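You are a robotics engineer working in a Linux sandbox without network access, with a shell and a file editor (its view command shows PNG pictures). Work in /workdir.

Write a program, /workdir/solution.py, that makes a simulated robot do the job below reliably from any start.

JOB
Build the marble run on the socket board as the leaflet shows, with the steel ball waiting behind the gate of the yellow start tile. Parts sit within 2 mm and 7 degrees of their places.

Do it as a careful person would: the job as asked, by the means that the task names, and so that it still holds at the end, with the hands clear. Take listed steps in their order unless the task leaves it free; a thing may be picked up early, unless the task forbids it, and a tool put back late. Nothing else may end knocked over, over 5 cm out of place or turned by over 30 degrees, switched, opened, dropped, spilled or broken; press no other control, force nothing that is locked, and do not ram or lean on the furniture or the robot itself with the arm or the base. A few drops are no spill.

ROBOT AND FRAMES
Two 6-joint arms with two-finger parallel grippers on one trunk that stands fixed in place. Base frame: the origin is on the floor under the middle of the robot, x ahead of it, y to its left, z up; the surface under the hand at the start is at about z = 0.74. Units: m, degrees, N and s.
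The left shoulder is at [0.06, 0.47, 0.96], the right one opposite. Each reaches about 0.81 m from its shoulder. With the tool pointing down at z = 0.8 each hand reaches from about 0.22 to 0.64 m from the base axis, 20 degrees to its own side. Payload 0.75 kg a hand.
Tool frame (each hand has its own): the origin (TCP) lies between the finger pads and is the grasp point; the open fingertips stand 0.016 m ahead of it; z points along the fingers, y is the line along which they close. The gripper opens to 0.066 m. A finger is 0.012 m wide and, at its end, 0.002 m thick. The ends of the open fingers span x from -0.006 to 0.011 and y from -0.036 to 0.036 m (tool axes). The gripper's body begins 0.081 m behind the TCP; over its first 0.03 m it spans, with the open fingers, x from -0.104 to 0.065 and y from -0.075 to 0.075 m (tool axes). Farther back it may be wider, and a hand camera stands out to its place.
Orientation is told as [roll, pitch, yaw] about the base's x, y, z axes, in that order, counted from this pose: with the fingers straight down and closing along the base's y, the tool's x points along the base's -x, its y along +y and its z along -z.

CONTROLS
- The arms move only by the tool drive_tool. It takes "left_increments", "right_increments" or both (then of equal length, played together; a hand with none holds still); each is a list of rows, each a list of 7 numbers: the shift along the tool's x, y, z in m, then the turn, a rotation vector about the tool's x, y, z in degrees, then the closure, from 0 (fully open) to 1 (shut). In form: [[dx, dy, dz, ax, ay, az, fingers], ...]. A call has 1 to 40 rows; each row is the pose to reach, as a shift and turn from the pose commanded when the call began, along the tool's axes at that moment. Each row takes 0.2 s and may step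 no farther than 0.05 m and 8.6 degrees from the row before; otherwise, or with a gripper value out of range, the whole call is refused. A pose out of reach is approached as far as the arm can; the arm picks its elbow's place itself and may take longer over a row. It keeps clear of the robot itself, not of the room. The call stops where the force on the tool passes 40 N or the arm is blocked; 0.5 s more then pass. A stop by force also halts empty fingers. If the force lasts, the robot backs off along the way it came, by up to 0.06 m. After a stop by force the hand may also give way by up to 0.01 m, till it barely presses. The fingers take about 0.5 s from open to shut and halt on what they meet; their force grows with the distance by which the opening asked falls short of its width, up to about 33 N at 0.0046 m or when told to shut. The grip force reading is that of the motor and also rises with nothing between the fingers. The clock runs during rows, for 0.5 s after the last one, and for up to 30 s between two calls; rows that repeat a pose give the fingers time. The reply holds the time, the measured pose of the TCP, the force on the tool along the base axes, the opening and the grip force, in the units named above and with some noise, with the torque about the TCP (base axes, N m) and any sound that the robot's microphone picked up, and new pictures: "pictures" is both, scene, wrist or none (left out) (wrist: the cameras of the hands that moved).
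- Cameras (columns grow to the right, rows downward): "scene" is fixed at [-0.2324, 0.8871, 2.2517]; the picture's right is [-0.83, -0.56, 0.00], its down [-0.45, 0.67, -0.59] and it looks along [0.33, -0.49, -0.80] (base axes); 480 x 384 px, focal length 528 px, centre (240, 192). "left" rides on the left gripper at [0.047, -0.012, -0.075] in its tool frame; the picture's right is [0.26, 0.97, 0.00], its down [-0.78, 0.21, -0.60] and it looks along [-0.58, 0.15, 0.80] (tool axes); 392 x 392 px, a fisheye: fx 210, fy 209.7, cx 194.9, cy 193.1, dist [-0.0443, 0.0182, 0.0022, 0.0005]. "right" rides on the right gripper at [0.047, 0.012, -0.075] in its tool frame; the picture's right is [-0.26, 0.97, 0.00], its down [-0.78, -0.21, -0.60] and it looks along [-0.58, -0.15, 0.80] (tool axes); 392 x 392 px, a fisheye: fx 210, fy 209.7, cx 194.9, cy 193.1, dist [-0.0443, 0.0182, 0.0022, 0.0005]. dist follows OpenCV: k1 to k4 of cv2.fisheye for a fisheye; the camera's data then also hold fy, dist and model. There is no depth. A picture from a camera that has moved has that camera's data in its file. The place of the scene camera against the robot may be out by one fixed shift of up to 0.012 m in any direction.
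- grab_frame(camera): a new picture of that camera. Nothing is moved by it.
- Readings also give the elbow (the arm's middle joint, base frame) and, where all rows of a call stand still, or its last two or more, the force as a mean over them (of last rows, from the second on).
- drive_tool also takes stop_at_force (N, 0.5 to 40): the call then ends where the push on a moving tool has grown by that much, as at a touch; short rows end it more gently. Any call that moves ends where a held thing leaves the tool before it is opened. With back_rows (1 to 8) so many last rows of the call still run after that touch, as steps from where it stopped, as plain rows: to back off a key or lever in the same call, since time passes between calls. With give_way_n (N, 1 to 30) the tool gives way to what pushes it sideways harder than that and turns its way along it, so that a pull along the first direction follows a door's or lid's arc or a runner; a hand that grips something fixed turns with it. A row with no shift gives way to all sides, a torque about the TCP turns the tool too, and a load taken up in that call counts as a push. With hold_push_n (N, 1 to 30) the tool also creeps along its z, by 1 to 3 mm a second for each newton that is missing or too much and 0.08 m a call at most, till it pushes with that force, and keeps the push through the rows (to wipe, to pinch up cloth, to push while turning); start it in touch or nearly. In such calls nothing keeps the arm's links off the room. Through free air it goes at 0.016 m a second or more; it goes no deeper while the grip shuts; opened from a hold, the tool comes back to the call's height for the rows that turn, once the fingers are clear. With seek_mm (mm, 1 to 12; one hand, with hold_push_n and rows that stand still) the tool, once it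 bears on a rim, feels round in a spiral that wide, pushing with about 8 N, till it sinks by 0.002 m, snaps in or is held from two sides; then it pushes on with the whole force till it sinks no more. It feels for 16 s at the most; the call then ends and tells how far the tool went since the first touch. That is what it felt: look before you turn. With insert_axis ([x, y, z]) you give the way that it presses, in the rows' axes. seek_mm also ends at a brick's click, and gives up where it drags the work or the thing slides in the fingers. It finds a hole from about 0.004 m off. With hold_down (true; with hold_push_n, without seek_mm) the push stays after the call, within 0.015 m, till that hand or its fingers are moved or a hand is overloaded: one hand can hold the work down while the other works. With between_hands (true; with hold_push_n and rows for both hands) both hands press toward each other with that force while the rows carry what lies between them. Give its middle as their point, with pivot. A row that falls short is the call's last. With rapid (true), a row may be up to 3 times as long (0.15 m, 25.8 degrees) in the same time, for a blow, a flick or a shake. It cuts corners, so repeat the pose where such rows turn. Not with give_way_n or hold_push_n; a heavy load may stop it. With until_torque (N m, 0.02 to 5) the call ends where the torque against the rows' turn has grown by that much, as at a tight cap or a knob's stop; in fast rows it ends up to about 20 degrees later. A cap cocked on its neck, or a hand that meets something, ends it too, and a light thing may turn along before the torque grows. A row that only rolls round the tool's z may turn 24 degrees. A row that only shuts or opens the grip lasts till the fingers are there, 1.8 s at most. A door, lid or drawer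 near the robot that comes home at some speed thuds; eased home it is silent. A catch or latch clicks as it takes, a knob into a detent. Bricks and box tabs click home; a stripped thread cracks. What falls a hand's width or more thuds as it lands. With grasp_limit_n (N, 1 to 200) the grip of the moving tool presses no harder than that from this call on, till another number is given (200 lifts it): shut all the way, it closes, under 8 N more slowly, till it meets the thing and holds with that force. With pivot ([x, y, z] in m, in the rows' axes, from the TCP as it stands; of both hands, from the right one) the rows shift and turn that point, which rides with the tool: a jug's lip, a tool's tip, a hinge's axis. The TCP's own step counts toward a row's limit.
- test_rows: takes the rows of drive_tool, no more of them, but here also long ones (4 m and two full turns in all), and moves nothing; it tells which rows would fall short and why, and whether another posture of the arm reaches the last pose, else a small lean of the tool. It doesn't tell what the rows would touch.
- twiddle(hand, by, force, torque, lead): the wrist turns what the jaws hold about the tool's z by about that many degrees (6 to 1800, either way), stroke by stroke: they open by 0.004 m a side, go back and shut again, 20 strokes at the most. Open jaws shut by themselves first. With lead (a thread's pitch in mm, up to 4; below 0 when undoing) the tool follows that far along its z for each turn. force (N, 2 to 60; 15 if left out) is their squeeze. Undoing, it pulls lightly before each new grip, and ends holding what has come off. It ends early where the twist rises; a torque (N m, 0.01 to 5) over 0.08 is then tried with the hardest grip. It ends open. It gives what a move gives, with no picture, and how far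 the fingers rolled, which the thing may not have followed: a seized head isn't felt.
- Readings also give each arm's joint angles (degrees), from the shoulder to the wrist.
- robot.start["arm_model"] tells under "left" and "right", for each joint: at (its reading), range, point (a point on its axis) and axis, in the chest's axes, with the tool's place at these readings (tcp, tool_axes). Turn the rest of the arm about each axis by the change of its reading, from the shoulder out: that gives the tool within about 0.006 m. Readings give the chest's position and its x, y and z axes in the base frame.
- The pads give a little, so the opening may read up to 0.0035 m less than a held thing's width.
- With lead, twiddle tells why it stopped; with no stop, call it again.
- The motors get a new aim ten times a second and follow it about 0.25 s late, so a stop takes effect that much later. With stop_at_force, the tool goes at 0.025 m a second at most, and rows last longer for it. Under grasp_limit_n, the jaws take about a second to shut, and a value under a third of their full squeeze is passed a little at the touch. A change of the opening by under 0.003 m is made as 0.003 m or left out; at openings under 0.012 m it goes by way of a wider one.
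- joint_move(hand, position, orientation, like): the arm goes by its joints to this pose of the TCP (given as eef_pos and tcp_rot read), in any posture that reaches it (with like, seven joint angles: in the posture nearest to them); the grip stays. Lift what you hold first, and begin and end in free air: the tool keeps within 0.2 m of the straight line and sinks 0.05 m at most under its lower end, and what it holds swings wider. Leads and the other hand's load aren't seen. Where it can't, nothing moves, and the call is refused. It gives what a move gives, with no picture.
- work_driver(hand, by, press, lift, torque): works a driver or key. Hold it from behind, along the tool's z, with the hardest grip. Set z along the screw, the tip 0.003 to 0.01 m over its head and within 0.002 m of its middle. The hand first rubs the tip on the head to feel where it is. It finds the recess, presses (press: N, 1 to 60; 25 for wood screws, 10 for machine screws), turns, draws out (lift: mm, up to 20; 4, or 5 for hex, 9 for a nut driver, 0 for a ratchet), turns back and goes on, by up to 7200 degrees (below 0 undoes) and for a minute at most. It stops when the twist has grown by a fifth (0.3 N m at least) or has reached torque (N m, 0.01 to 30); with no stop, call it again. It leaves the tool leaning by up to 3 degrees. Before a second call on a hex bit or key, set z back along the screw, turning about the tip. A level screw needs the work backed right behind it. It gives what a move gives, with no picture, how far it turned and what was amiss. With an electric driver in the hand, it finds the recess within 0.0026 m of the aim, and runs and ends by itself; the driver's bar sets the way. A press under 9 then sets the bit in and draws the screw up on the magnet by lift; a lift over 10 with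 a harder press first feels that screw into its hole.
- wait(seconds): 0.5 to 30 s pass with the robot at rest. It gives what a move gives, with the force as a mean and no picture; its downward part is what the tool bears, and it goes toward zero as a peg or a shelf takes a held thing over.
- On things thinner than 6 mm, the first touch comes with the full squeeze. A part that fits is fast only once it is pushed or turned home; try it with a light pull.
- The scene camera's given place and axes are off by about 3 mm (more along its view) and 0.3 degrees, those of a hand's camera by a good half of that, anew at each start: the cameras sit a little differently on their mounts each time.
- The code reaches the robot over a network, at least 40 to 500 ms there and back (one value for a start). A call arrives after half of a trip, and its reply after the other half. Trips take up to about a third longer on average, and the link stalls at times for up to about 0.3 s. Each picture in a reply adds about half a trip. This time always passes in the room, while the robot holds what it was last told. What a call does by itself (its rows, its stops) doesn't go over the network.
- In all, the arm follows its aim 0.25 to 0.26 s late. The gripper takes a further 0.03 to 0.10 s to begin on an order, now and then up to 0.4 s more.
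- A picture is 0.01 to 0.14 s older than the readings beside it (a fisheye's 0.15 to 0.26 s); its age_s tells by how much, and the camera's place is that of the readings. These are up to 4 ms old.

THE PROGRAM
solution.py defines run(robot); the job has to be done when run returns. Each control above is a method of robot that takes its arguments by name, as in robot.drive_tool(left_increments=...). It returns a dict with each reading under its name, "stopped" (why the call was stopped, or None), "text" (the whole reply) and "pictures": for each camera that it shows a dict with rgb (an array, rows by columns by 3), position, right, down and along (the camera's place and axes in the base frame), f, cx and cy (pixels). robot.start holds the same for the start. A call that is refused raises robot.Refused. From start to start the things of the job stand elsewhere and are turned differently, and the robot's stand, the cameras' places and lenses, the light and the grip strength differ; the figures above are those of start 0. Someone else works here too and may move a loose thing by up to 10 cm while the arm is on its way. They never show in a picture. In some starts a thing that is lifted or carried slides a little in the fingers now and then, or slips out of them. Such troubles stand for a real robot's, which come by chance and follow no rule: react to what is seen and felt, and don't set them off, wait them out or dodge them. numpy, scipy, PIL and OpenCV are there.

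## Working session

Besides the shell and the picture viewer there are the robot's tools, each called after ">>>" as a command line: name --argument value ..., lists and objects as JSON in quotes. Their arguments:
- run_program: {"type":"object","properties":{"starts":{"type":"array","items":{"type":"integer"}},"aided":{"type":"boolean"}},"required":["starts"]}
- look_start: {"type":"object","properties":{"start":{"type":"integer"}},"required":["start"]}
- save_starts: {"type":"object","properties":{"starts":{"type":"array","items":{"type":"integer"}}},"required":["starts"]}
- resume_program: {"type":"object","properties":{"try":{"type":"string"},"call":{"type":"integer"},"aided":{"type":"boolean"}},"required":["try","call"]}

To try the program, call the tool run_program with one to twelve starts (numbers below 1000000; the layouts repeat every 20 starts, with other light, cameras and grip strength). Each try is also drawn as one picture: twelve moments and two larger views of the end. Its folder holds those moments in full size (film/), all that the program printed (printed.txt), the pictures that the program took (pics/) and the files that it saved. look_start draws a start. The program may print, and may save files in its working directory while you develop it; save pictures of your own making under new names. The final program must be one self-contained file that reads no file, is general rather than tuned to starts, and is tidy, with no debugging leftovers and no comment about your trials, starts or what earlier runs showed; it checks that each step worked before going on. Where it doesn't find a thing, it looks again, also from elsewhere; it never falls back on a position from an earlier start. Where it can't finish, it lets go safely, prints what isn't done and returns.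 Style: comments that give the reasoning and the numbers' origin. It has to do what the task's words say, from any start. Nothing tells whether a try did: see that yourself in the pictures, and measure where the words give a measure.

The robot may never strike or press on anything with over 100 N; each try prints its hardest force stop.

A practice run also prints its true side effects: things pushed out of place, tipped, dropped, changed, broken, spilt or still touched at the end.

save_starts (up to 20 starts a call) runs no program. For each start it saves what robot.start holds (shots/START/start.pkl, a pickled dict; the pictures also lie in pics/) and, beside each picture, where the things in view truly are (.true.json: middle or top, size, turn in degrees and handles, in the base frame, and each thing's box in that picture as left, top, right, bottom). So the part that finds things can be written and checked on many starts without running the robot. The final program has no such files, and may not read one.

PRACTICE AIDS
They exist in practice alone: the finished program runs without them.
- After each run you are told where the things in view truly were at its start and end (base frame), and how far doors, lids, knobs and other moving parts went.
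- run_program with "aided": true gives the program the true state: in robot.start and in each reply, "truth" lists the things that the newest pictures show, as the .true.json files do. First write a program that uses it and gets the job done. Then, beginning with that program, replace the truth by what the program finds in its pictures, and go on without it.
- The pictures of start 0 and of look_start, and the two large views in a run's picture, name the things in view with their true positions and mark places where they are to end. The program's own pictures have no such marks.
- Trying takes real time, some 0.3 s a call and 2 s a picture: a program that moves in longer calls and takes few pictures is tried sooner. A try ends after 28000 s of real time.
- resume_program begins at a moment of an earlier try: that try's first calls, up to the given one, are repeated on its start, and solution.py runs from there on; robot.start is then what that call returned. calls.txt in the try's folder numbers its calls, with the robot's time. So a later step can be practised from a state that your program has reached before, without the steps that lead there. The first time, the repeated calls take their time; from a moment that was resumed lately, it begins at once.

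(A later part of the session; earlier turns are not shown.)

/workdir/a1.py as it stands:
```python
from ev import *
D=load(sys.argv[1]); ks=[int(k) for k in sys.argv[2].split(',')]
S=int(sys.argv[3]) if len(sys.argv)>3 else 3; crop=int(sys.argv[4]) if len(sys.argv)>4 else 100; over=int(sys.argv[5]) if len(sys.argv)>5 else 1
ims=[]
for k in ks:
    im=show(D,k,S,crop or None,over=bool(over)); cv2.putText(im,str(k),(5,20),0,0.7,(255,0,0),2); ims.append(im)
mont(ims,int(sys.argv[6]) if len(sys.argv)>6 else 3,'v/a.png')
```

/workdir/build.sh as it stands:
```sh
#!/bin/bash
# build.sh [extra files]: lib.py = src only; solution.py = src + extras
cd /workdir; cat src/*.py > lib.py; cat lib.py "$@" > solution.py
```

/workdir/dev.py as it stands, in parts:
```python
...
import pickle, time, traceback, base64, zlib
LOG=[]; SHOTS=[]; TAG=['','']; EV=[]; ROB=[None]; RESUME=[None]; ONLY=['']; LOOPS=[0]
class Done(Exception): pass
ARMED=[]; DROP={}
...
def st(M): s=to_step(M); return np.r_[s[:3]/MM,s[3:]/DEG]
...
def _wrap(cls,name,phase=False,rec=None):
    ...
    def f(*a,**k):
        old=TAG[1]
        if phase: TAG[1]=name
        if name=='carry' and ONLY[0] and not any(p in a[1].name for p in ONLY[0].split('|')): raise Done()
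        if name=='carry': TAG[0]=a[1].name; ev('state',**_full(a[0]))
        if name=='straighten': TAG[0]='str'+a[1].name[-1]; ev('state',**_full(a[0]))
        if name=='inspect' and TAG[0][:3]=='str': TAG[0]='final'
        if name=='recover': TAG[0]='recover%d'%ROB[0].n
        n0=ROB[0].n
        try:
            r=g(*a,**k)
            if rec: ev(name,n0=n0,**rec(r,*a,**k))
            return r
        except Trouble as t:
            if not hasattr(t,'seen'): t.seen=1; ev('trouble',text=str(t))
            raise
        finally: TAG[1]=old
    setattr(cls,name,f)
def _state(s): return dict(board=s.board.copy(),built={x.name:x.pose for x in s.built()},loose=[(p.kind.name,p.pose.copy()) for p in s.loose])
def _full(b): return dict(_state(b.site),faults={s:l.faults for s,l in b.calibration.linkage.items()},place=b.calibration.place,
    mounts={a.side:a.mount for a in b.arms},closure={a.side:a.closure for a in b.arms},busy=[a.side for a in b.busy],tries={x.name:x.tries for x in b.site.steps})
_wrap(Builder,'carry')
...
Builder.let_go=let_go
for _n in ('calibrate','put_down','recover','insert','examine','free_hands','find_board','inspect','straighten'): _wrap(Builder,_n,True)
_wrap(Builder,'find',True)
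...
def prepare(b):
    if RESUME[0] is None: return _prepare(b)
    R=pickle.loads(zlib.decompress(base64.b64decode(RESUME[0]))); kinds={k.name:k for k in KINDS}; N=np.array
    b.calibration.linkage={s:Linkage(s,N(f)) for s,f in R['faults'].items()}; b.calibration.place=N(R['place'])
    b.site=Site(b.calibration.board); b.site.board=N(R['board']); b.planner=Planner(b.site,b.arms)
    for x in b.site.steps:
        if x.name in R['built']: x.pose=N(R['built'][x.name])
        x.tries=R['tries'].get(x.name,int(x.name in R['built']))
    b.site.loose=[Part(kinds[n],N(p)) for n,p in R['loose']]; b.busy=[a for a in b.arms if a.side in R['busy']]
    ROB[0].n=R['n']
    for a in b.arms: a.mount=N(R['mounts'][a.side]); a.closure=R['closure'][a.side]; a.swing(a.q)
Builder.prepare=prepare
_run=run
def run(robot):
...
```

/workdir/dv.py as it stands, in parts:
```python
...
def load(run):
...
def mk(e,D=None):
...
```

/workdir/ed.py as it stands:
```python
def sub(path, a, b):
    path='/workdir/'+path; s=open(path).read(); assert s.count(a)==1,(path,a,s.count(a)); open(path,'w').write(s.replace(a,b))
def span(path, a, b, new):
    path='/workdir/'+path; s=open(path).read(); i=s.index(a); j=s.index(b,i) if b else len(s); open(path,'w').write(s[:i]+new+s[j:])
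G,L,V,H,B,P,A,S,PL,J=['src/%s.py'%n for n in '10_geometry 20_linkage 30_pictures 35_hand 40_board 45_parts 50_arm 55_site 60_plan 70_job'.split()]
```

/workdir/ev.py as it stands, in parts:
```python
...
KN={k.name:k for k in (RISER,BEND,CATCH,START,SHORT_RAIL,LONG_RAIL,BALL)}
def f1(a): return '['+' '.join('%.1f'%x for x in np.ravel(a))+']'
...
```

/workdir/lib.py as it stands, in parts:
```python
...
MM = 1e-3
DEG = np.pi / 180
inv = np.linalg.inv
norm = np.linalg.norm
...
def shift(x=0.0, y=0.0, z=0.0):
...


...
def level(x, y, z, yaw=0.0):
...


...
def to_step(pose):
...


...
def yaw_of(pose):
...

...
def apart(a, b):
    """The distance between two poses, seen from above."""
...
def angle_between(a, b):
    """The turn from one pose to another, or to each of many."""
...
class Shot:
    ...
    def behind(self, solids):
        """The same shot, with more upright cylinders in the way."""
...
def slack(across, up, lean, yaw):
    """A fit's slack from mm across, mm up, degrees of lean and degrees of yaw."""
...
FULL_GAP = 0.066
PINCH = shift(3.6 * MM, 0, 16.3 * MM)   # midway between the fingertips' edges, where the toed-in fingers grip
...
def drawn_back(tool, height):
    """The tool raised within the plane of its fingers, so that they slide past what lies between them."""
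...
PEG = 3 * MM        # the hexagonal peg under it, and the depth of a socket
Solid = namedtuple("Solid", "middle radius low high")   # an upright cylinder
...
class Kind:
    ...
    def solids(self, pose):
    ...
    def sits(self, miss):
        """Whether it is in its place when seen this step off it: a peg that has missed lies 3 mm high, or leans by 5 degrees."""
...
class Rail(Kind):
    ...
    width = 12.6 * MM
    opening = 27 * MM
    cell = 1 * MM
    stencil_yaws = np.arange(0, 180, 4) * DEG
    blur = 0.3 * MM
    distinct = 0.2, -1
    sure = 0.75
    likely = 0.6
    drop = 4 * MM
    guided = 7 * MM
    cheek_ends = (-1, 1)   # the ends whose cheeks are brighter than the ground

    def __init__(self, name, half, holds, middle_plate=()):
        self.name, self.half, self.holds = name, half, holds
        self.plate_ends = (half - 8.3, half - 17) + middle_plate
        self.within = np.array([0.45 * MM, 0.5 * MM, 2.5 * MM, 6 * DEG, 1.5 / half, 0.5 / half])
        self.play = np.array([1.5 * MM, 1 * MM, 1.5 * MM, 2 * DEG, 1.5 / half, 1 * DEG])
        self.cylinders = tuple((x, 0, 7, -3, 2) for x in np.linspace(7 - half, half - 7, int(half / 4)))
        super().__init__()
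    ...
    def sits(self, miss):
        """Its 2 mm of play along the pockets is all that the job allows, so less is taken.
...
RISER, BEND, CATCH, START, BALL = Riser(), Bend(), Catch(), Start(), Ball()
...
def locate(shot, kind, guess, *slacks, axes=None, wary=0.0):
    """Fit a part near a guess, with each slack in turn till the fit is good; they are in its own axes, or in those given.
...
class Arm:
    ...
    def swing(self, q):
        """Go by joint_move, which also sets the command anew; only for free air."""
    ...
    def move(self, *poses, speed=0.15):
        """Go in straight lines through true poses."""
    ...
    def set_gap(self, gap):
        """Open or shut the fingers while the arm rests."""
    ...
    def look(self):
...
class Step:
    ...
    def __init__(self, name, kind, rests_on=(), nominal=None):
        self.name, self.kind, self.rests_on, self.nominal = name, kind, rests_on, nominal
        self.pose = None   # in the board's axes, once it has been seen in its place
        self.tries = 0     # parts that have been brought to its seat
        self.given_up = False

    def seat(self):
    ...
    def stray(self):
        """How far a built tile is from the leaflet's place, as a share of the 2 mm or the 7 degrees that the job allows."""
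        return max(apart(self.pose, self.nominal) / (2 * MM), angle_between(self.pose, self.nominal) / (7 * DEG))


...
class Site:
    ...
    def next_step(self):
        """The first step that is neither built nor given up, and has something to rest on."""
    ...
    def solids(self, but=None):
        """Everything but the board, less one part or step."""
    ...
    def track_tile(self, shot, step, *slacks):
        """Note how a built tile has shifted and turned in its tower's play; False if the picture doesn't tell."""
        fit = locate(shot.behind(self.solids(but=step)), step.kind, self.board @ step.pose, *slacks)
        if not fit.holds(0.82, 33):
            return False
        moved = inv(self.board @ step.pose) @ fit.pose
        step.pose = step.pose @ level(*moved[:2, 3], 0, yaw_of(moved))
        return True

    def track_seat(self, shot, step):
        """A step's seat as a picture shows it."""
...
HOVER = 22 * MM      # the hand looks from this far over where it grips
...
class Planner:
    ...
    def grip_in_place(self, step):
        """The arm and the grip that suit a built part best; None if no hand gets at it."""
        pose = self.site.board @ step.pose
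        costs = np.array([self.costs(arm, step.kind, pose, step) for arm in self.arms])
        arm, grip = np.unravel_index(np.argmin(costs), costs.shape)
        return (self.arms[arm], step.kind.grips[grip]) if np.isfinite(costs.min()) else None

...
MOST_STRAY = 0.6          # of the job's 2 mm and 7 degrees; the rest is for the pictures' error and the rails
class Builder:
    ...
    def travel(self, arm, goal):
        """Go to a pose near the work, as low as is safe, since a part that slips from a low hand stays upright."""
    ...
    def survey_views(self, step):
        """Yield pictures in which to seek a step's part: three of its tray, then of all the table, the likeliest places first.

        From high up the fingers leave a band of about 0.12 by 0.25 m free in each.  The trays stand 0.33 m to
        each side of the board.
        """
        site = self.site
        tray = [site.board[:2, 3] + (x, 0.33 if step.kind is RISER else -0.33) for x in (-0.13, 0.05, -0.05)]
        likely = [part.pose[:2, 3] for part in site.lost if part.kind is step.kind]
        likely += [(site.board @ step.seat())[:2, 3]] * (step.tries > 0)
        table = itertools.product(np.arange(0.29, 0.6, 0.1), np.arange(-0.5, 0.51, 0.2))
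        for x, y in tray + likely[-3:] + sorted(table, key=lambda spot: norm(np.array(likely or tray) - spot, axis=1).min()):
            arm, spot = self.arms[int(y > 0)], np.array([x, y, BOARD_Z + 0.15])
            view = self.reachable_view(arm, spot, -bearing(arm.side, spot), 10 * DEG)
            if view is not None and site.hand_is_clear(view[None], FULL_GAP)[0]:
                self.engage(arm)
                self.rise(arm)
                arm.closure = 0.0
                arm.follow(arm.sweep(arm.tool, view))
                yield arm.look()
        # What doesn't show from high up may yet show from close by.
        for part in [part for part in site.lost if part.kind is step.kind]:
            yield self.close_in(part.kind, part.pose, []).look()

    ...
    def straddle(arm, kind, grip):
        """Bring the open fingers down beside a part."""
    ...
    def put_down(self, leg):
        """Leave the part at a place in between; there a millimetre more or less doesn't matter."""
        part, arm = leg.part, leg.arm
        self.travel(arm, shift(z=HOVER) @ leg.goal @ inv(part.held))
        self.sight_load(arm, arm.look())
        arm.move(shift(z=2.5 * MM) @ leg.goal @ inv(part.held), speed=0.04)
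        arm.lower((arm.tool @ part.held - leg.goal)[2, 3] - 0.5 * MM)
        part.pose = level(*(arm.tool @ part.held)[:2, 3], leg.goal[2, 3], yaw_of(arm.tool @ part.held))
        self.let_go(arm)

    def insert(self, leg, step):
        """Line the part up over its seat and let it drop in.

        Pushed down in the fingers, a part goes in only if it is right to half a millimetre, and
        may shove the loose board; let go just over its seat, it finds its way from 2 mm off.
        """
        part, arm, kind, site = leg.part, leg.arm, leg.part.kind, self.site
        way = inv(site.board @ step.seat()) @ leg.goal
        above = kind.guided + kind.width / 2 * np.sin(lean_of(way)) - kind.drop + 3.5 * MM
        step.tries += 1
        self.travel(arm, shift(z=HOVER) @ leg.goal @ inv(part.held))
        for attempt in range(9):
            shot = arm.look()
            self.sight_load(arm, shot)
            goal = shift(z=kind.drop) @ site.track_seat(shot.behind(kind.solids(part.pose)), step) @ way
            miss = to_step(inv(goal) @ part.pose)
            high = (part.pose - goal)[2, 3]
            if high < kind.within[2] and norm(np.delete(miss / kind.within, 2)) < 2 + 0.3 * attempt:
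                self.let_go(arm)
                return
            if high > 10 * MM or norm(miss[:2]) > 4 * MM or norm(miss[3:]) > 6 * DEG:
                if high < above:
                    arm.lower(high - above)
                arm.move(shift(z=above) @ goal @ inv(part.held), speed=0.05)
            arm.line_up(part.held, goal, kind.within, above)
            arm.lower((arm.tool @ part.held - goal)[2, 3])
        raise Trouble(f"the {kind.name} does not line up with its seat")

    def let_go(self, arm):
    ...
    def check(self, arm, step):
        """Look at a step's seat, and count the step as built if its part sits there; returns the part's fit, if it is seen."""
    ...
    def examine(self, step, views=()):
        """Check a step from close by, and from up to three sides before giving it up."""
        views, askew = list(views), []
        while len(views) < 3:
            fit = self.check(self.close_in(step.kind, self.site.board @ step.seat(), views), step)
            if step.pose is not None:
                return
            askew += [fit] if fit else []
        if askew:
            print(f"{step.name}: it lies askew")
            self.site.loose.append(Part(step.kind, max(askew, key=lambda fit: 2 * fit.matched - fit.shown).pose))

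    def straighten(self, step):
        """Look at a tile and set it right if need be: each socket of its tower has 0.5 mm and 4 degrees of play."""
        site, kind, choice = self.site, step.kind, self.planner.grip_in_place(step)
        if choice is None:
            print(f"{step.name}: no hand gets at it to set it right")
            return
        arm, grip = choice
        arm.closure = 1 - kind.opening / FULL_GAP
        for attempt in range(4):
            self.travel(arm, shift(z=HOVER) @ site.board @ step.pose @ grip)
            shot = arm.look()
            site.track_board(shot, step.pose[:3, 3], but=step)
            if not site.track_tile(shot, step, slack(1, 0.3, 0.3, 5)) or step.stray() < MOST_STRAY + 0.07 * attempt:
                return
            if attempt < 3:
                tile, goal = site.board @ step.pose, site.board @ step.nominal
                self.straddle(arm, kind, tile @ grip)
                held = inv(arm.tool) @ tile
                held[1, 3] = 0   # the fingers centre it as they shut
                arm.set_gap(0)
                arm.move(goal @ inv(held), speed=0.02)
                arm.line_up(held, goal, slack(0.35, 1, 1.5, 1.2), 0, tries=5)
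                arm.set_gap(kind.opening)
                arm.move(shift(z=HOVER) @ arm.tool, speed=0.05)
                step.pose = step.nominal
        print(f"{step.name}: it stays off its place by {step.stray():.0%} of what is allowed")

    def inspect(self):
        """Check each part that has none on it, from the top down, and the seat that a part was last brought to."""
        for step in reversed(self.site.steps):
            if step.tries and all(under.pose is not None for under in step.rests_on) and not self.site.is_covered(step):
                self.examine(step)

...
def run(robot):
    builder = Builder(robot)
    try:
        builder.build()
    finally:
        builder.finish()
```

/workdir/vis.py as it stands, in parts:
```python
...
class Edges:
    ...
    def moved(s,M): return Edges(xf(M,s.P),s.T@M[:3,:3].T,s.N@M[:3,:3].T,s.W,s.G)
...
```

```bash
cd /workdir && export OMP_NUM_THREADS=1 OPENBLAS_NUM_THREADS=1 && cat > t65.py <<'E'
# straighten shots: wide fit of the tile; how often does it seem askew?
from ev import *
n=0; bad=0
for r in sorted(sum([glob.glob(f'runs/{p}*') for p in sys.argv[1].split(',')],[])):
    D=load(r[5:])
    for e in D['ev']:
        if e['what']=='locate' and e['phase']=='straighten' or (r.endswith('040_start231') and e['what']=='locate' and e['shot'] in(110,111,112,113) and 'bend' in e['kind']):
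            n+=1
            if e['fit'][2]>=0.88*e['fit'][3]: continue
            s=mk(D['shots'][e['shot']]).behind([Solid(*b) for b in e['blocks']]); kind=KN[e['kind']]
            f=locate(s,kind,e['guess'],slack(1,0.3,0.3,5),slack(3,3,8,10)); m=to_step(inv(e['guess'])@f.pose)
            print(r[5:],e['step'],e['shot'],e['fit'][2:],f[2:],f1(st(inv(e['guess'])@f.pose)),kind.sits(m))
print(n)
E
timeout 500 python3 t65.py 029,031,033,038,040
```

```text
029_start145 str3 124 (59, 70) (59, 70) [-0.0 -0.1 0.3 0.2 0.0 -0.0] True
031_start171 str2 129 (68, 78) (68, 78) [0.6 0.3 0.7 -0.2 0.3 0.4] True
033_start186 str1 141 (86, 100) (86, 100) [0.2 -0.2 -0.1 -0.0 -0.0 0.1] True
038_start206 str3 142 (59, 75) (59, 75) [-0.1 -0.2 0.2 0.1 -0.2 -0.6] True
040_start231 the rail from tower 3 to 4 110 (48, 70) (71, 72) [0.3 -1.1 2.2 -5.3 -0.2 5.0] False
040_start231 the rail from tower 3 to 4 111 (53, 74) (73, 73) [0.4 -1.3 2.5 -5.2 -0.1 4.8] False
040_start231 the rail from tower 3 to 4 112 (60, 91) (89, 90) [0.3 -1.0 2.4 -5.0 -0.1 5.1] False
246
```

```bash
cd /workdir && export OMP_NUM_THREADS=1 OPENBLAS_NUM_THREADS=1 && grep -n "def apart" -A3 src/10_geometry.py; grep -n "tries" src/*.py dev.py; python3 - <<'E'
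from ed import *
sub(P,"""    drop = 4 * MM
    guided = 7 * MM
""","""    drop = guided = 7 * MM   # over the tiles' tops: a held rail that touches a tile beyond its riser tips it up
""")
sub(S,"""        self.tries = 0     # parts that have been brought to its seat
        self.given_up = False
""","""        self.tried = False      # a part has been on its way to the seat
        self.filled = False     # and has been let go there
        self.given_up = False
""")
sub(S,"""        self.pose = None   # in the board's axes, once it has been seen in its place
""","""        self.pose = None        # in the board's axes, once it has been seen in its place
""")
sub(S,"""        return max(apart(self.pose, self.nominal) / (2 * MM), angle_between(self.pose, self.nominal) / (7 * DEG))
""","""        return max(norm((self.pose - self.nominal)[:3, 3]) / (2 * MM), angle_between(self.pose, self.nominal) / (7 * DEG))
""")
sub(S,'''"""Note how a built tile has shifted and turned in its tower's play; False if the picture doesn't tell."""''',
      '''"""Note how a built tile has moved in its tower's play, or out of its socket; False if the picture doesn't tell."""''')
sub(S,"""        moved = inv(self.board @ step.pose) @ fit.pose
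        step.pose = step.pose @ level(*moved[:2, 3], 0, yaw_of(moved))
""","""        miss = to_step(inv(self.board @ step.nominal) @ fit.pose)
        step.pose = step.nominal @ level(*miss[:2], 0, miss[5]) if step.kind.sits(miss) else inv(self.board) @ fit.pose
""")
sub(PL,'''"""The arm and the grip that suit a built part best; None if no hand gets at it."""
        pose = self.site.board @ step.pose
''','''"""The arm and the grip that suit a part in its seat best; None if no hand gets at it."""
        pose = self.site.board @ step.seat()
''')
sub(J,"* (step.tries > 0)","* step.tried")
sub(J,"        step.tries += 1\n","        step.tried, step.filled = True, False\n")
sub(J,"""                self.let_go(arm)
                return
            if high > 10""","""                self.let_go(arm)
                step.filled = True
                return
            if high > 10""")
sub(J,"if step.tries and all","if step.tried and all")
sub(J,"""        if askew:
            print(f"{step.name}: it lies askew")
""","""        if isinstance(step.kind, Rail) and step.filled:
            print(f"{step.name}: it is not down in its pockets")
            step.filled = False
            for tile in step.rests_on:
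                self.straighten(tile)
            self.coax(step)
            self.examine(step)
            step.filled = step.pose is not None
        elif askew:
            print(f"{step.name}: it lies askew")
""")
sub(J,'''    def straighten(self, step):
''','''    def coax(self, step):
        """Shut the fingers loosely about a rail's seat, to push a rod that has stayed on top of a tile into the pocket.

        The rail then lies rolled by 40 degrees and 3 mm high, and a firm grip would flip it over.
        """
        site, kind, choice = self.site, step.kind, self.planner.grip_in_place(step)
        if choice is None:
            return
        (arm, grip), seat = choice, site.board @ step.seat()
        arm.closure = 1 - (kind.opening + 10 * MM) / FULL_GAP
        self.travel(arm, shift(z=HOVER) @ seat @ grip)
        seat = site.track_seat(arm.look().behind(kind.solids(seat)), step)
        self.straddle(arm, kind, shift(z=3 * MM) @ seat @ grip)
        arm.set_gap(kind.width)
        arm.set_gap(kind.opening)
        arm.move(drawn_back(arm.tool, HOVER), speed=0.05)

    def straighten(self, step):
''')
sub(J,"""            if not site.track_tile(shot, step, slack(1, 0.3, 0.3, 5)) or step.stray() < MOST_STRAY + 0.07 * attempt:
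                return
            if attempt < 3:
                tile, goal = site.board @ step.pose, site.board @ step.nominal
""","""            seen = site.track_tile(shot, step, slack(1, 0.3, 0.3, 5), slack(3, 3, 8, 10))
            if not seen or step.stray() < MOST_STRAY + 0.07 * attempt:
                return
            if attempt < 3:
                # One whose peg is on the socket's rim is lined up over the socket and drops in.
                out = (step.pose - step.nominal)[2, 3] > PEG / 2
                tile, goal = site.board @ step.pose, site.board @ shift(z=PEG * out) @ step.nominal
""")
sub('dev.py',"tries={x.name:x.tries for x in b.site.steps}","tries={x.name:x.tried for x in b.site.steps}")
sub('dev.py',"        x.tries=R['tries'].get(x.name,int(x.name in R['built']))\n","        x.tried=bool(R['tries'].get(x.name,int(x.name in R['built']))); x.filled=x.name in R['built']\n")
sub('dev.py',"'inspect','straighten'): _wrap","'inspect','straighten','coax'): _wrap")
sub('dev.py',"a.swing(a.q)\n","a.swing(a.q)\n    if FIRST[0]: FIRST[0](b)\n")
sub('dev.py',"LOOPS=[0]\n","LOOPS=[0]; FIRST=[None]\n")
sub('dev.py',"        finally: TAG[1]=old\n","        finally:\n            TAG[1]=old\n            if name=='straighten' and step0[:3]!='str' and old=='examine': TAG[0]=step0\n")
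sub('dev.py',"        old=TAG[1]\n","        step0,old=TAG\n")
E
python3 res.py 040_start231 'rail from tower 3'; cat >> resume.py <<'E'
ONLY[0]='rail from tower 3'
LOOPS[0]=11
E
./build.sh dev.py resume.py; python3 -c "import solution"; awk 'length>130' lib.py
```

```text
105:def apart(a, b):
106-    """The distance between two poses, seen from above."""
107-    return norm(a[:2, 3] - b[:2, 3])
108-
src/30_pictures.py:147:    """The pose near a guess at which edges match best: random tries, drawn ever closer around the best so far."""
src/35_hand.py:65:    tries = [shift(*shot.eye[:3, :3] @ step * MM) for step in np.array(list(steps))]
src/35_hand.py:66:    first = tries[np.argmax(match_scores(shot, tries, edges, full=60))]
src/50_arm.py:131:    def line_up(self, held, goal, within, above, tries=14):
src/50_arm.py:140:        for number in range(tries):
src/55_site.py:17:        self.tries = 0     # parts that have been brought to its seat
src/70_job.py:121:        likely += [(site.board @ step.seat())[:2, 3]] * (step.tries > 0)
src/70_job.py:226:            arm.line_up(PINCH, entry @ PINCH, slack(0.8, 1, 3, 3), -1 * MM, tries=5)
src/70_job.py:230:            arm.line_up(PINCH, grip @ PINCH, slack(0.55, 1, 3, 3) * (4, 1, 1, 1, 1, 1), 0, tries=4)
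src/70_job.py:269:        step.tries += 1
src/70_job.py:361:                arm.line_up(held, goal, slack(0.35, 1, 1.5, 1.2), 0, tries=5)
src/70_job.py:370:            if step.tries and all(under.pose is not None for under in step.rests_on) and not self.site.is_covered(step):
dev.py:57:    mounts={a.side:a.mount for a in b.arms},closure={a.side:a.closure for a in b.arms},busy=[a.side for a in b.busy],tries={x.name:x.tries for x in b.site.steps})
dev.py:106:        x.tries=R['tries'].get(x.name,int(x.name in R['built']))
call 393 the rail from tower 3 to 4
```

>>> resume_program --try "040_start231" --call 393

```text
start 231: the program ran to its end; ended at 876 s after 246 calls; force stops 0; side effects: none; picture: runs/041_start231/film.png
truly, at the start (base frame, m): socket board middle [0.45, 0.004, 0.748], turned -95.0 degrees; teal riser middle [0.302, 0.359, 0.75], turned -83.0 degrees; teal riser middle [0.302, 0.271, 0.75], turned -101.0 degrees; teal riser middle [0.374, 0.359, 0.75], turned -70.0 degrees; teal riser middle [0.374, 0.271, 0.75], turned -87.0 degrees; teal riser middle [0.446, 0.359, 0.75], turned -106.0 degrees; teal riser middle [0.446, 0.271, 0.75], turned -78.0 degrees; teal riser middle [0.531, 0.373, 0.75], turned 50.0 degrees; teal riser middle [0.518, 0.271, 0.75], turned -66.0 degrees; yellow start tile middle [0.322, -0.396, 0.754], turned -12.0 degrees; white bend tile middle [0.41, -0.282, 0.751], turned 78.0 degrees; white bend tile middle [0.408, -0.393, 0.751], turned -85.0 degrees; orange catch tile middle [0.316, -0.288, 0.751], turned -122.0 degrees; short track rail middle [0.478, -0.28, 0.754], turned -87.0 degrees; long track rail middle [0.527, -0.329, 0.754], turned -87.0 degrees; short track rail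 middle [0.484, -0.384, 0.754], turned -87.0 degrees
truly, at the end (base frame, m): socket board middle [0.449, 0.003, 0.748], turned -95.0 degrees; teal riser middle [0.409, 0.157, 0.79], turned -154.0 degrees; teal riser middle [0.409, 0.157, 0.77], turned 146.0 degrees; teal riser middle [0.41, 0.156, 0.76], turned -155.0 degrees; teal riser middle [0.409, 0.157, 0.78], turned 146.0 degrees; teal riser middle [0.508, 0.088, 0.77], turned -95.0 degrees; teal riser middle [0.509, 0.087, 0.78], turned 25.0 degrees; teal riser middle [0.508, 0.088, 0.76], turned -95.0 degrees; yellow start tile middle [0.409, 0.157, 0.803], turned -35.0 degrees; white bend tile middle [0.508, 0.087, 0.79], turned 85.0 degrees; white bend tile middle [0.494, -0.091, 0.77], turned 33.0 degrees; orange catch tile middle [0.385, -0.143, 0.76], turned -159.0 degrees; short track rail middle [0.459, 0.122, 0.796], turned 145.0 degrees; long track rail middle [0.499, -0.002, 0.781], turned 84.0 degrees; short track rail middle [0.441, -0.119, 0.766], turned -156.0 degrees; steel ball middle [0.369, -0.339, 0.757], turned 93.0 degrees
Not done: the ball behind the gate
clock 876 calls 639 shots 65
```

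```bash
cd /workdir && export OMP_NUM_THREADS=1 OPENBLAS_NUM_THREADS=1; python3 ev.py 041; python3 t64.py 041; cat > t66.py <<'E'
import pickle,numpy as np
np.set_printoptions(precision=1,suppress=True)
for r in pickle.load(open('/workdir/rr.pkl','rb')):
    print(r['run'][-3:],r['step'],r['shot'],'x %.1f'%r['x'],r['y'],r['z'],'roll %.0f tile %.2f'%(r['roll'],r['tile']),r.get('ok',''),r.get('miss',''))
E
python3 t66.py; python3 - <<'E'
from ev import *
D=load('041_start231')
for e in D['ev']:
    if e['what']=='state': print(f1(e['board'][:2,3]*1e3),'%.1f'%(yaw_of(e['board'])/DEG),[f1(np.r_[p[:2,3]*1e3,yaw_of(p)/DEG]) for n,p in e['built'].items() if 'tile of tower 3' in n or 'tower 4' in n])
E
```

```text
041_start231 rail34:R2..R7..R7..R7.....R7..R7..R7...R7...R7..R7..R7..R9..
231 3 to 4 3 x 0.8 [-0.3  0.1] [8.4 8.1] roll 0 tile 0.92 True [ 0.4 -0.3  0.8 -0.3  1.1 -0.3]
231 3 to 4 8 x 0.1 [ 0.2 -0. ] [6.  5.5] roll 0 tile 0.96 True [0.3 0.1 0.6 0.6 1.2 0.3]
231 3 to 4 13 x 1.2 [-0.5 -0.3] [8.2 7.5] roll 0 tile 0.96 True [-0.2  0.1  0.8  1.6  0.3 -0.2]
231 3 to 4 18 x 2.3 [0.2 0.1] [9.6 9.5] roll 0 tile 0.95  
231 3 to 4 19 x 1.1 [0.1 0.1] [9.8 9.3] roll 0 tile 0.91  
231 3 to 4 20 x 2.6 [0.1 0. ] [9.6 9.5] roll 0 tile 0.95  
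231 3 to 4 21 x 1.7 [0.2 0. ] [9.4 9.1] roll 0 tile 0.95 True [-0.2  0.1  0.2  1.2  0.5 -0.6]
231 3 to 4 26 x 0.4 [-0.  -0.3] [7.6 7.4] roll 0 tile 0.98 True [ 0.8 -0.1  0.8  1.1  0.9  0.4]
231 3 to 4 31 x 0.9 [-0.1 -0.1] [7.8 7.7] roll 0 tile 0.94 True [-0.3 -0.   0.  -0.1  1.2 -0.2]
231 3 to 4 36 x 0.5 [0.4 0.2] [9.8 9.6] roll 1 tile 0.98  
231 3 to 4 37 x 0.9 [-0.5 -0.7] [9.  9.2] roll 1 tile 0.95 True [ 0.2 -0.1  0.6  1.2  1.1  0.1]
231 3 to 4 42 x 1.6 [1.6 0.7] [9.1 8.9] roll 0 tile 0.97  
231 3 to 4 43 x 2.0 [0.4 0.2] [8.9 8.9] roll -0 tile 0.97 True [-0.5  0.3  0.6  2.2  0.1  0. ]
231 3 to 4 48 x 1.0 [0.3 0.3] [8.1 8. ] roll 0 tile 0.95 True [-0.2  0.2  0.5 -0.   1.  -0.3]
231 3 to 4 53 x 0.7 [ 0.2 -0. ] [9.  8.7] roll -1 tile 0.94 True [-0.4  0.3  0.8  1.6  0.2  0.1]
231 3 to 4 58 x 0.9 [0.4 0.5] [7.7 7.6] roll 0 tile 0.98 True [-0.1  0.1  0.4  0.5  1.  -0.3]
231 3 to 4 63 x 0.2 [ 0.4 -0.2] [7.8 7.7] roll 0 tile 0.98 True [ 0.5 -0.1  0.5  1.1  1.8 -0.1]
[452.1 3.2] -94.3 ['[90.5 51.7 118.3]', '[150.4 -52.1 -60.1]']
[452.1 3.1] -94.4 ['[90.6 51.7 118.2]', '[150.4 -51.9 -60.3]']
[451.9 3.2] -94.5 ['[90.6 51.7 118.8]', '[150.4 -51.9 -60.5]']
[452.0 3.2] -94.5 ['[90.7 51.7 119.2]', '[150.3 -51.7 -62.5]']
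[452.0 3.1] -94.5 ['[90.8 51.8 119.9]', '[150.1 -51.7 -63.9]']
[451.9 3.3] -94.6 ['[90.9 51.8 120.7]', '[150.2 -51.7 -64.3]']
[451.5 3.1] -94.5 ['[90.7 51.8 121.9]', '[150.2 -51.7 -64.0]']
[451.5 2.7] -94.5 ['[90.6 51.7 122.6]', '[150.2 -51.8 -63.9]']
[451.6 2.4] -94.6 ['[90.6 51.7 123.0]', '[150.3 -51.9 -63.7]']
[451.2 2.5] -94.5 ['[90.6 51.8 124.6]', '[150.2 -51.9 -64.0]']
[451.5 2.1] -94.5 ['[90.6 51.9 127.1]', '[150.2 -51.9 -64.1]']
[451.3 1.9] -94.5 ['[90.5 51.9 127.3]', '[150.2 -51.9 -64.2]']
```

```bash
cd /workdir && export OMP_NUM_THREADS=1 OPENBLAS_NUM_THREADS=1 && python3 res.py 040_start231 'rail from tower 3'; cat >> resume.py <<'E'
def _first(b):
    step=b.site.next_step(); TAG[0]=step.name; step.tried=step.filled=True; ROB[0].n=413
    b.site.loose=[p for p in b.site.loose if p.kind is BALL]
    b.busy=[b.arms[0]]; b.arms[0].closure=1-27/66
    b.check(b.arms[0],step); b.examine(step,[b.arms[0].tool]); TAG[0]='insp'; b.inspect(); raise Done()
FIRST[0]=_first
E
./build.sh dev.py resume.py; python3 -c "import solution"; sed -n 407,415p runs/040_start231/calls.txt | cut -c1-150
```

```text
call 393 the rail from tower 3 to 4
407 603.1 s grab_frame
408 605.0 s drive_tool
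409 606.2 s drive_tool
410 607.7 s drive_tool
411 607.9 s grab_frame
412 609.5 s drive_tool
413 611.1 s drive_tool
414 611.2 s grab_frame
415 618.9 s drive_tool
```

>>> resume_program --try "040_start231" --call 413

```text
start 231: the program ran to its end; ended at 1008 s after 214 calls; force stops 0; side effects: none; picture: runs/042_start231/film.png
truly, at the start (base frame, m): socket board middle [0.45, 0.004, 0.748], turned -95.0 degrees; teal riser middle [0.302, 0.359, 0.75], turned -83.0 degrees; teal riser middle [0.302, 0.271, 0.75], turned -101.0 degrees; teal riser middle [0.374, 0.359, 0.75], turned -70.0 degrees; teal riser middle [0.374, 0.271, 0.75], turned -87.0 degrees; teal riser middle [0.446, 0.359, 0.75], turned -106.0 degrees; teal riser middle [0.446, 0.271, 0.75], turned -78.0 degrees; teal riser middle [0.531, 0.373, 0.75], turned 50.0 degrees; teal riser middle [0.518, 0.271, 0.75], turned -66.0 degrees; yellow start tile middle [0.322, -0.396, 0.754], turned -12.0 degrees; white bend tile middle [0.41, -0.282, 0.751], turned 78.0 degrees; white bend tile middle [0.408, -0.393, 0.751], turned -85.0 degrees; orange catch tile middle [0.316, -0.288, 0.751], turned -122.0 degrees; short track rail middle [0.478, -0.28, 0.754], turned -87.0 degrees; long track rail middle [0.527, -0.329, 0.754], turned -87.0 degrees; short track rail middle [0.484, -0.384, 0.754], turned -87.0 degrees
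truly, at the end (base frame, m): socket board middle [0.45, 0.004, 0.748], turned -95.0 degrees; teal riser middle [0.41, 0.158, 0.77], turned 146.0 degrees; teal riser middle [0.41, 0.158, 0.76], turned -154.0 degrees; teal riser middle [0.495, -0.09, 0.76], turned -34.0 degrees; teal riser middle [0.41, 0.158, 0.78], turned 146.0 degrees; teal riser middle [0.509, 0.09, 0.77], turned -94.0 degrees; teal riser middle [0.509, 0.09, 0.76], turned -94.0 degrees; yellow start tile middle [0.409, 0.158, 0.803], turned -35.0 degrees; white bend tile middle [0.508, 0.09, 0.79], turned 86.0 degrees; white bend tile middle [0.495, -0.09, 0.77], turned 26.0 degrees; orange catch tile middle [0.386, -0.141, 0.76], turned -154.0 degrees; short track rail middle [0.459, 0.123, 0.796], turned 145.0 degrees; long track rail middle [0.501, 0.0, 0.781], turned 86.0 degrees; short track rail middle [0.439, -0.116, 0.766], turned -155.0 degrees; steel ball middle [0.402, 0.163, 0.812], turned -159.0 degrees; tile tray middle [0.422, -0.344, 0.746], turned -86.0 degrees
truly, parts that move: blue release key slides from 0 (shut) to 5 (open) mm: -0 at the start, -0 to -0 on the way, -0 at the end
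the rail from tower 3 to 4: it is not down in its pockets
Trouble: the right arm was stopped: stopped in row 2 (right hand): the held thing left the tool; the commanded pose is now the measured one
the rail from tower 2 to 3: it is not down in its pockets
the rail from tower 2 to 3: it lies askew
Trouble: the fingers missed the steel ball
clock 1008 calls 623 shots 49
```

```bash
cd /workdir && export OMP_NUM_THREADS=1 OPENBLAS_NUM_THREADS=1; python3 ev.py 042_start231 '' | sed 's/B [0-9]*\/[0-9]*; //g; s/#[0-9]* trac [0-9]*\/[0-9]* \[[^]]*\]; //g' | cut -c1-1400; python3 - <<'E'
from ev import *
D=load('042_start231')
for e in D['ev']:
    if e['what']=='set_gap': print(e['n'],e['step'][-8:],e['phase'],'%.1f %.1f'%(e['asked']*1e3,e['gap']*1e3))
for l in D['log']:
    if l[4].get('stopped'): print(l[0],l[2],l[3],l[4]['text'][:600])
E
```

```text
== the rail from tower 3 to 4 t=615: #0 chec 56/65 [1.4 1.4 1.5 0.8 3.5 -2.3]; CHECK False [1.4 1.4 1.5 0.8 3.5 -2.3] #1 chec 61/68 [0.5 1.2 0.7 1.7 -2.1 -2.1]; CHECK False [0.5 1.2 0.7 1.7 -2.1 -2.1] #2 chec 58/66 [1.2 1.6 2.7 4.7 2.1 -2.6]; CHECK False [1.2 1.6 2.7 4.7 2.1 -2.6] 
== str3 t=629: #3 stra 69/71 [0.6 -1.1 2.7 -5.3 -0.3 5.0]; LU0; #4 stra 72/72 [-0.6 0.0 0.5 0.0 -0.1 0.1]; 
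== str4 t=650: #5 stra 75/78 [-0.1 -0.2 -0.1 -0.2 0.1 -0.5]; 
== the rail from tower 3 to 4 t=662: LU1; TROUBLE(n=440) the right arm was stopped: stopped in row 2 (right hand): the held thing left the tool; the commanded pose is now the measured one; 
== recover440 t=672: #8 chec 59/65 [1.0 -0.2 0.8 0.9 1.0 0.2]; CHECK True [1.0 -0.2 0.8 0.9 1.0 0.2] #9 chec 60/68 [-0.5 0.2 0.0 -0.8 -1.1 -0.1]; CHECK True [-0.5 0.2 0.0 -0.8 -1.1 -0.1] #10 chec 88/98 [-1.2 -5.0 0.2 0.8 -0.3 -4.7]; CHECK False [-1.2 -5.0 0.2 0.8 -0.3 -4.7] #11 chec 86/98 [-1.2 -4.9 0.1 -0.6 -0.1 -4.7]; CHECK False [-1.2 -4.9 0.1 -0.6 -0.1 -4.7] #12 chec 85/98 [-1.1 -5.0 0.4 1.4 0.3 -4.7]; CHECK False [-1.1 -5.0 0.4 1.4 0.3 -4.7] 
== str2 t=719: #13 stra 79/79 [0.6 0.4 0.5 -0.1 0.0 0.4]; 
== str3 t=726: #14 stra 70/72 [-0.3 -0.2 0.5 -0.0 -0.1 -0.2]; 
== recover440 t=741: #16 chec 87/98 [-1.6 -4.8 0.4 5.0 -0.5 -4.7]; CHECK False [-1.6 -4.8 0.4 5.0 -0.5 -4.7] #17 chec 84/96 [-1.4 -5.1 0.2 6.8 0.0 -4.5]; CHECK False [-1.4 -5.1 0.2 6.8 0.0 -4.5] #18 chec 81/98 [-1.3 -5.1 0.1 2.8 0.4 -4.7]; CHECK False [-1.3 -5.1 0.1 2.8 0.4 -4.7] 
== the rail from tower 2 to 3 t=770: #19 appr 87/96 [-0.4 -0.5 -0.2 -0.0 0.1 0.0]; 
  LEG R29 final c0.4 n=493; LU0; #20 pick 79/97 [0.6 0.0 -0.0 -0.3 -0.4 -0.3]; gap 12.2 held[-0.6 0.0 -1.3 -0.3 -0.2 -0.3]
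   #21 inse 76/97 [0.2 0.0 0.1 -0.2 -0.1 -0.3]; LU0; #22 inse 80/97 [0.1 0.0 0.1 0.1 0.1 -0.2]; #23 chec 86/96 [0.0 0.1 0.7 0.6 -0.0 0.0]; CHECK True [0.0 0.1 0.7 0.6 -0.0 0.0] 
== the ball behind the gate t=802: #25 appr 16/24 [1.7 0.2 -0.0 -0.0 -0.0 0.0]; #26 appr 23/24 [-2.4 2.3 0.0 -0.0 -0.0 -0.0]; 
  LEG R45 final c4.3 n=516; LU1; TROUBLE(n=521) the fingers missed the steel ball; 
== recover521 t=825: #28 chec 59/65 [1.2 0.1 0.6 1.4 1.6 0.1]; CHECK True [1.2 0.1 0.6 1.4 1.6 0.1] #29 chec 61/68 [-0.1 -0.3 0.4 -2.4 -0.9 -0.4]; CHECK True [-0.1 -0.3 0.4 -2.4 -0.9 -0.4] #30 chec 85/96 [0.1 0.0 0.8 -0.3 -0.2 -0.0]; CHECK True [0.1 0.0 0.8 -0.3 -0.2 -0.0] 
== the ball behind the gate t=854: #32 appr 21/24 [-0.5 3.3 -0.0 -0.0 -0.0 -0.0]; #33 appr 21/24 [-0.3 0.1 0.0 0.0 -0.0 0.0]; 
  LEG R45 final c4.3 n=546; gap 11.0 held[1.7 2.4 -0.6 0.6 -0.2 0.1]
   LU1; LU1; #38 chec 13/15 [0.2 0.2 0.0 -0.0 0.0 0.0]; CHECK True [0.2 0.2 0.0 0.0 0.0 0.0] 
== str2 t=898: #39 stra 77/77 [0.7 0.5 0.5 -0.0 0.1 0.2]; 
== str3 t=909: #40 stra 69/71 [-0.2 0.1 0.5 -0.0 -0.2 -0.2]; LU1; LU1; LU1; #41 stra 69/72 [-0.0 -0.2 0.7 0.1 -0.1 0.1]; 
== str1 t=932: #42 stra 87/91 [-0.6 -0.0 -0.3 0.0 0.2 0.4]; 
== str4 t=942: #43 stra 76/78 [0.2 -0.3 -0.2 -0.2 0.1 -0.2]; 
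== final t=964: #44 chec 22/24 [0.6 0.4 0.0 -0.0 -0.0 -0.0]; CHECK True [0.6 0.4 0.0 -0.0 -0.0 0.0] #45 chec 60/64 [1.6 -0.1 0.5 2.7 2.0 0.2]; CHECK False [1.6 -0.1 0.5 2.7 2.0 0.2] #46 chec 60/68 [0.7 -0.3 0.5 1.6 -1.2 0.4]; CHECK True [0.7 -0.3 0.5 1.6 -1.2 0.4] #47 chec 60/68 [-0.1 -0.0 0.1 0.2 -0.8 -0.3]; CHECK True [-0.1 -0.0 0.1 0.2 -0.8 -0.3] #48 chec 80/96 [0.1 -0.3 0.8 -0.0 -0.2 -0.2]; CHECK True [0.1 -0.3 0.8 -0.0 -0.2 -0.2]
424 str3 straighten 0.0 58.3
426 str3 straighten 66.0 66.1
441 cover440 free_hands 22.2 22.3
477 cover440 coax 12.6 13.6
478 cover440 coax 27.0 26.7
498 r 2 to 3 pick 0.0 12.2
506 r 2 to 3 insert 27.0 27.3
521 the gate pick 0.0 0.0
522 cover521 free_hands 10.0 9.9
550 the gate pick 0.0 11.0
563 the gate insert 20.0 20.0
581 str3 straighten 0.0 58.3
584 str3 straighten 66.0 66.1
620 final free_hands 66.0 66.1
438 ('the rail from tower 3 to 4', 'coax') {'right_increments': [[-0.00015512933083705605, 0.0002037942128452208, -0.0002645009297950196, -0.10681752804906779, -0.011826588849278384, 0.008463160603019963, 0.8090909090909091], [-0.00015512933083716707, 0.0002037942128452208, -0.0002645009297950196, -0.10681752804906723, -0.011826588849280784, 0.008463160603017448, 0.8090909090909091]]} clock: 669.2
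left_eef_pos: [0.3078, 0.5937, 0.9572]
left_tcp_rot: [2.4, 0.7, 21.0]
left_force: [-0.3, -0.2, -0.3]
left_wrist_torque: [0.02, 0.01, 0.0]
left_finger_gap: 0.0273
left_gripper_force: 0.1
left_joint angles: [-24.8, -11.3, 0.0, 122.7, -2.6, 69.3, -3.0]
left_elbow: [0.059, 0.47, 1.2659]
right_eef_pos: [0.443, -0.1176, 0.7815]
right_tcp_rot: [2.9, -7.8, 20.6]
right_force: [0.0, 1.1, 1.2]
right_wrist_torque: [-0.17, 0.08, 0.01]
right_finger_gap: 0.0122
right_gripper_force: 18.7
right_joint angles: [42.7, 41.3, 0.0, 82.5, -0.3, 47.9, 22.1]
right_elbow: [0.238, -0.305, 1.1461]
right joint
```

```bash
cd /workdir && export OMP_NUM_THREADS=1 OPENBLAS_NUM_THREADS=1 && python3 a1.py 042_start231 24,25,26,32,33,34 6 45 1 3; python3 - <<'E'
from ev import *
D=load('042_start231')
for e in D['ev']:
    if 'ball' in e['step']:
        if e['what']=='locate' and e['kind']=='steel ball': print(e['n'],'#',e['shot'],e['phase'],e['fit'][2:],f1(e['guess'][:3,3]*1e3),f1(e['fit'][0][:3,3]*1e3))
        if e['what']=='range_ball': print('range',f1(e['pose'][:3,3]*1e3))
        if e['what'] in('set_gap','lower'): print(e['n'],e['what'],f1((e['tool']@PINCH)[:3,3]*1e3))
for l in D['log']:
    if 512<=l[0]<=523 and l[1]=='drive_tool': print(l[0],l[2][1],len(list(l[3].values())[0]),l[4]['right_eef_pos'],l[4]['right_force'])
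print('----')
for r in sorted(sum([glob.glob(f'runs/{p}*') for p in '029,031,033,038,040'.split(',')],[])):
    D=load(r[5:]); o=[]
    for e in D['ev']:
        if 'ball' in e['step'] and e['what']=='locate' and e['phase']=='approach': o.append('%d/%d'%e['fit'][2:])
        if e['what']=='range_ball': o.append('z%.1f |'%(e['pose'][2,3]*1e3))
    print(r[-3:],' '.join(o))
E
```

```text
511 # 24 scan (23, 24) [373.7 -340.9 757.0] [371.6 -340.4 757.0]
513 # 25 approach (16, 24) [371.6 -340.4 757.0] [373.4 -340.2 757.0]
515 # 26 approach (23, 24) [373.4 -340.2 757.0] [371.0 -337.9 757.0]
range [368.7 -335.2 761.0]
520 lower [370.5 -338.5 761.5]
521 set_gap [370.7 -338.4 761.7]
541 # 31 scan (23, 24) [380.9 -348.8 757.0] [379.3 -348.6 757.0]
543 # 32 approach (21, 24) [379.3 -348.6 757.0] [378.8 -345.4 757.0]
545 # 33 approach (21, 24) [378.8 -345.4 757.0] [378.5 -345.3 757.0]
range [378.6 -345.2 757.1]
549 lower [378.9 -349.2 757.9]
550 set_gap [379.0 -349.1 757.9]
558 lower [406.5 166.2 822.0]
560 lower [406.8 166.5 824.6]
561 lower [406.4 165.0 819.9]
563 set_gap [406.5 164.5 819.6]
565 # 38 check (13, 15) [404.8 162.1 813.6] [405.1 162.0 813.6]
512 approach 19 [0.3614, -0.3461, 0.7911] [-0.3, -0.2, -1.9]
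514 approach 4 [0.3519, -0.3739, 0.8009] [1.6, 0.4, -4.9]
516 approach 4 [0.3602, -0.3479, 0.7918] [-2.3, -5.0, 1.2]
517 pick 3 [0.357, -0.3419, 0.7848] [-5.8, -4.8, 1.8]
518 pick 3 [0.3587, -0.3405, 0.7856] [-2.3, -0.4, -1.1]
519 pick 4 [0.3586, -0.3417, 0.7752] [-0.9, -1.9, -1.0]
520 pick 3 [0.3582, -0.3427, 0.7745] [-2.8, -2.6, -1.4]
521 pick 2 [0.3585, -0.3426, 0.7747] [-1.5, -1.0, -0.2]
522 free_hands 2 [0.3587, -0.3432, 0.7745] [0.1, 1.2, -2.5]
523 free_hands 6 [0.3563, -0.3414, 0.8839] [-2.6, -2.2, -3.7]
----
140 13/24 21/24 22/24 z758.4 | 24/24 24/24 z760.2 |
141 21/24 18/24 z757.4 | 23/24 24/24 z760.7 |
142 18/24 20/24 z758.4 | 24/24 23/24 z761.1 |
145 19/24 18/24 z757.0 |
147 19/24 21/24 z757.2 | 24/24 24/24 z760.0 |
149 20/24 22/24 z757.4 |
154 24/24 24/24 z756.9 | 23/24 24/24 z760.6 |
159 16/24 24/24 z757.4 | 24/24 24/24 z759.7 |
163 16/24 20/24 z757.7 | 22/24 19/24 z759.8 | 22/24 24/24 z758.6 |
164 19/24 17/24 z755.5 | 22/24 24/24 z758.8 |
166 15/24 21/24 z756.6 |
168 14/24 17/24 z756.4 | 20/24 23/24 z759.4 |
170 15/24 18/24 z757.5 | 23/24 22/24 z758.7 |
171 21/24 21/24 z757.0 |
172 18/24 23/24 z758.1 | 24/24 24/24 z760.7 |
173 18/24 20/24 z757.0 |
175 21/24 19/24 z756.5 |
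176 22/24 24/24 z757.4 | 20/24 23/24 z759.8 |
177 20/24 22/24 z757.0 | 24/24 24/24 z759.9 | 23/24 23/24 z759.6 |
178 14/24 18/24 z758.2 | 23/24 24/24 z759.7 |
180 14/24 20/24 z758.1 | 23/24 21/24 z759.4 |
181 17/24 16/24 z757.2 | 24/24 20/24 z760.3 |
182 21/24 21/24 z756.6 | 23/24 24/24 z760.9 |
183 15/24 22/24 z757.7 | 23/24 19/24 z759.2 |
185 19/24 20/24 z756.1 |
186 13/24 21/24 14/24 z756.4 |
187 17/24 21/24 z756.0 | 24/24 24/24 z760.7 |
188 20/24 18/24 z755.7 | 23/24 23/24 z759.3 | 23/24 24/24 z758.3 |
189 20/24 20/24 z757.0 |
194 16/24 24/24 z757.4 | 22/24 24/24 z760.0 |
199 18/24 18/24 z755.9 | 24/24 24/24 z759.0 |
204 18/24 18/24 z756.3 | 24/24 24/24 z758.9 |
203 18/24 18/24 z756.6 | 24/24 23/24 z759.0 |
206 21/24 15/24 z756.1 |
210 21/24 21/24 z756.6 | 21/24 22/24 z760.0 |
211 16/24 19/24 z758.2 |
212 18/24 18/24 z757.1 | 16/24 18/24 z752.0 | 16/24 16/24 z759.0 | 23/24 23/24 z759.4 |
213 17/24 14/24 z756.2 |
214 18/24 16/24 z756.9 | 24/24 24/24 z760.1 |
215 22/24 23/24 z756.9 |
216 17/24 24/24 z758.1 | 23/24 24/24 z759.9 |
217 19/24 18/24 z757.2 | 23/24 24/24 z760.1 |
218 19/24 19/24 z755.9 | 20/24 23/24 z759.5 | 22/24 24/24 z758.6 |
222 15/24 17/24 z758.1 | 24/24 24/24 z760.8 |
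223 15/24 21/24 z758.0 | 24/24 23/24 z756.0 | 24/24 24/24 z756.4 |
225 20/24 18/24 z757.0 |
227 22/24 20/24 z757.5 | 22/24 24/24 z759.8 |
228 16/24 17/24 z757.2 | 24/24 24/24 z760.1 |
229 19/24 19/24 z757.3 |
230 15/24 15/24 z755.7 | 23/24 23/24 z758.8 |
231 23/24 16/24 z756.7 |
233 21/24 21/24 z757.5 |
234 16/24 15/24 z757.0 | 24/24 24/24 z760.8 |
239 14/24 18/24 z756.6 | 24/24 21/24 z759.8 |
240 18/24 19/24 z757.6 | 23/24 24/24 z759.9 |
241 18/24 20/24 z757.2 | 24/24 22/24 z760.3 |
```

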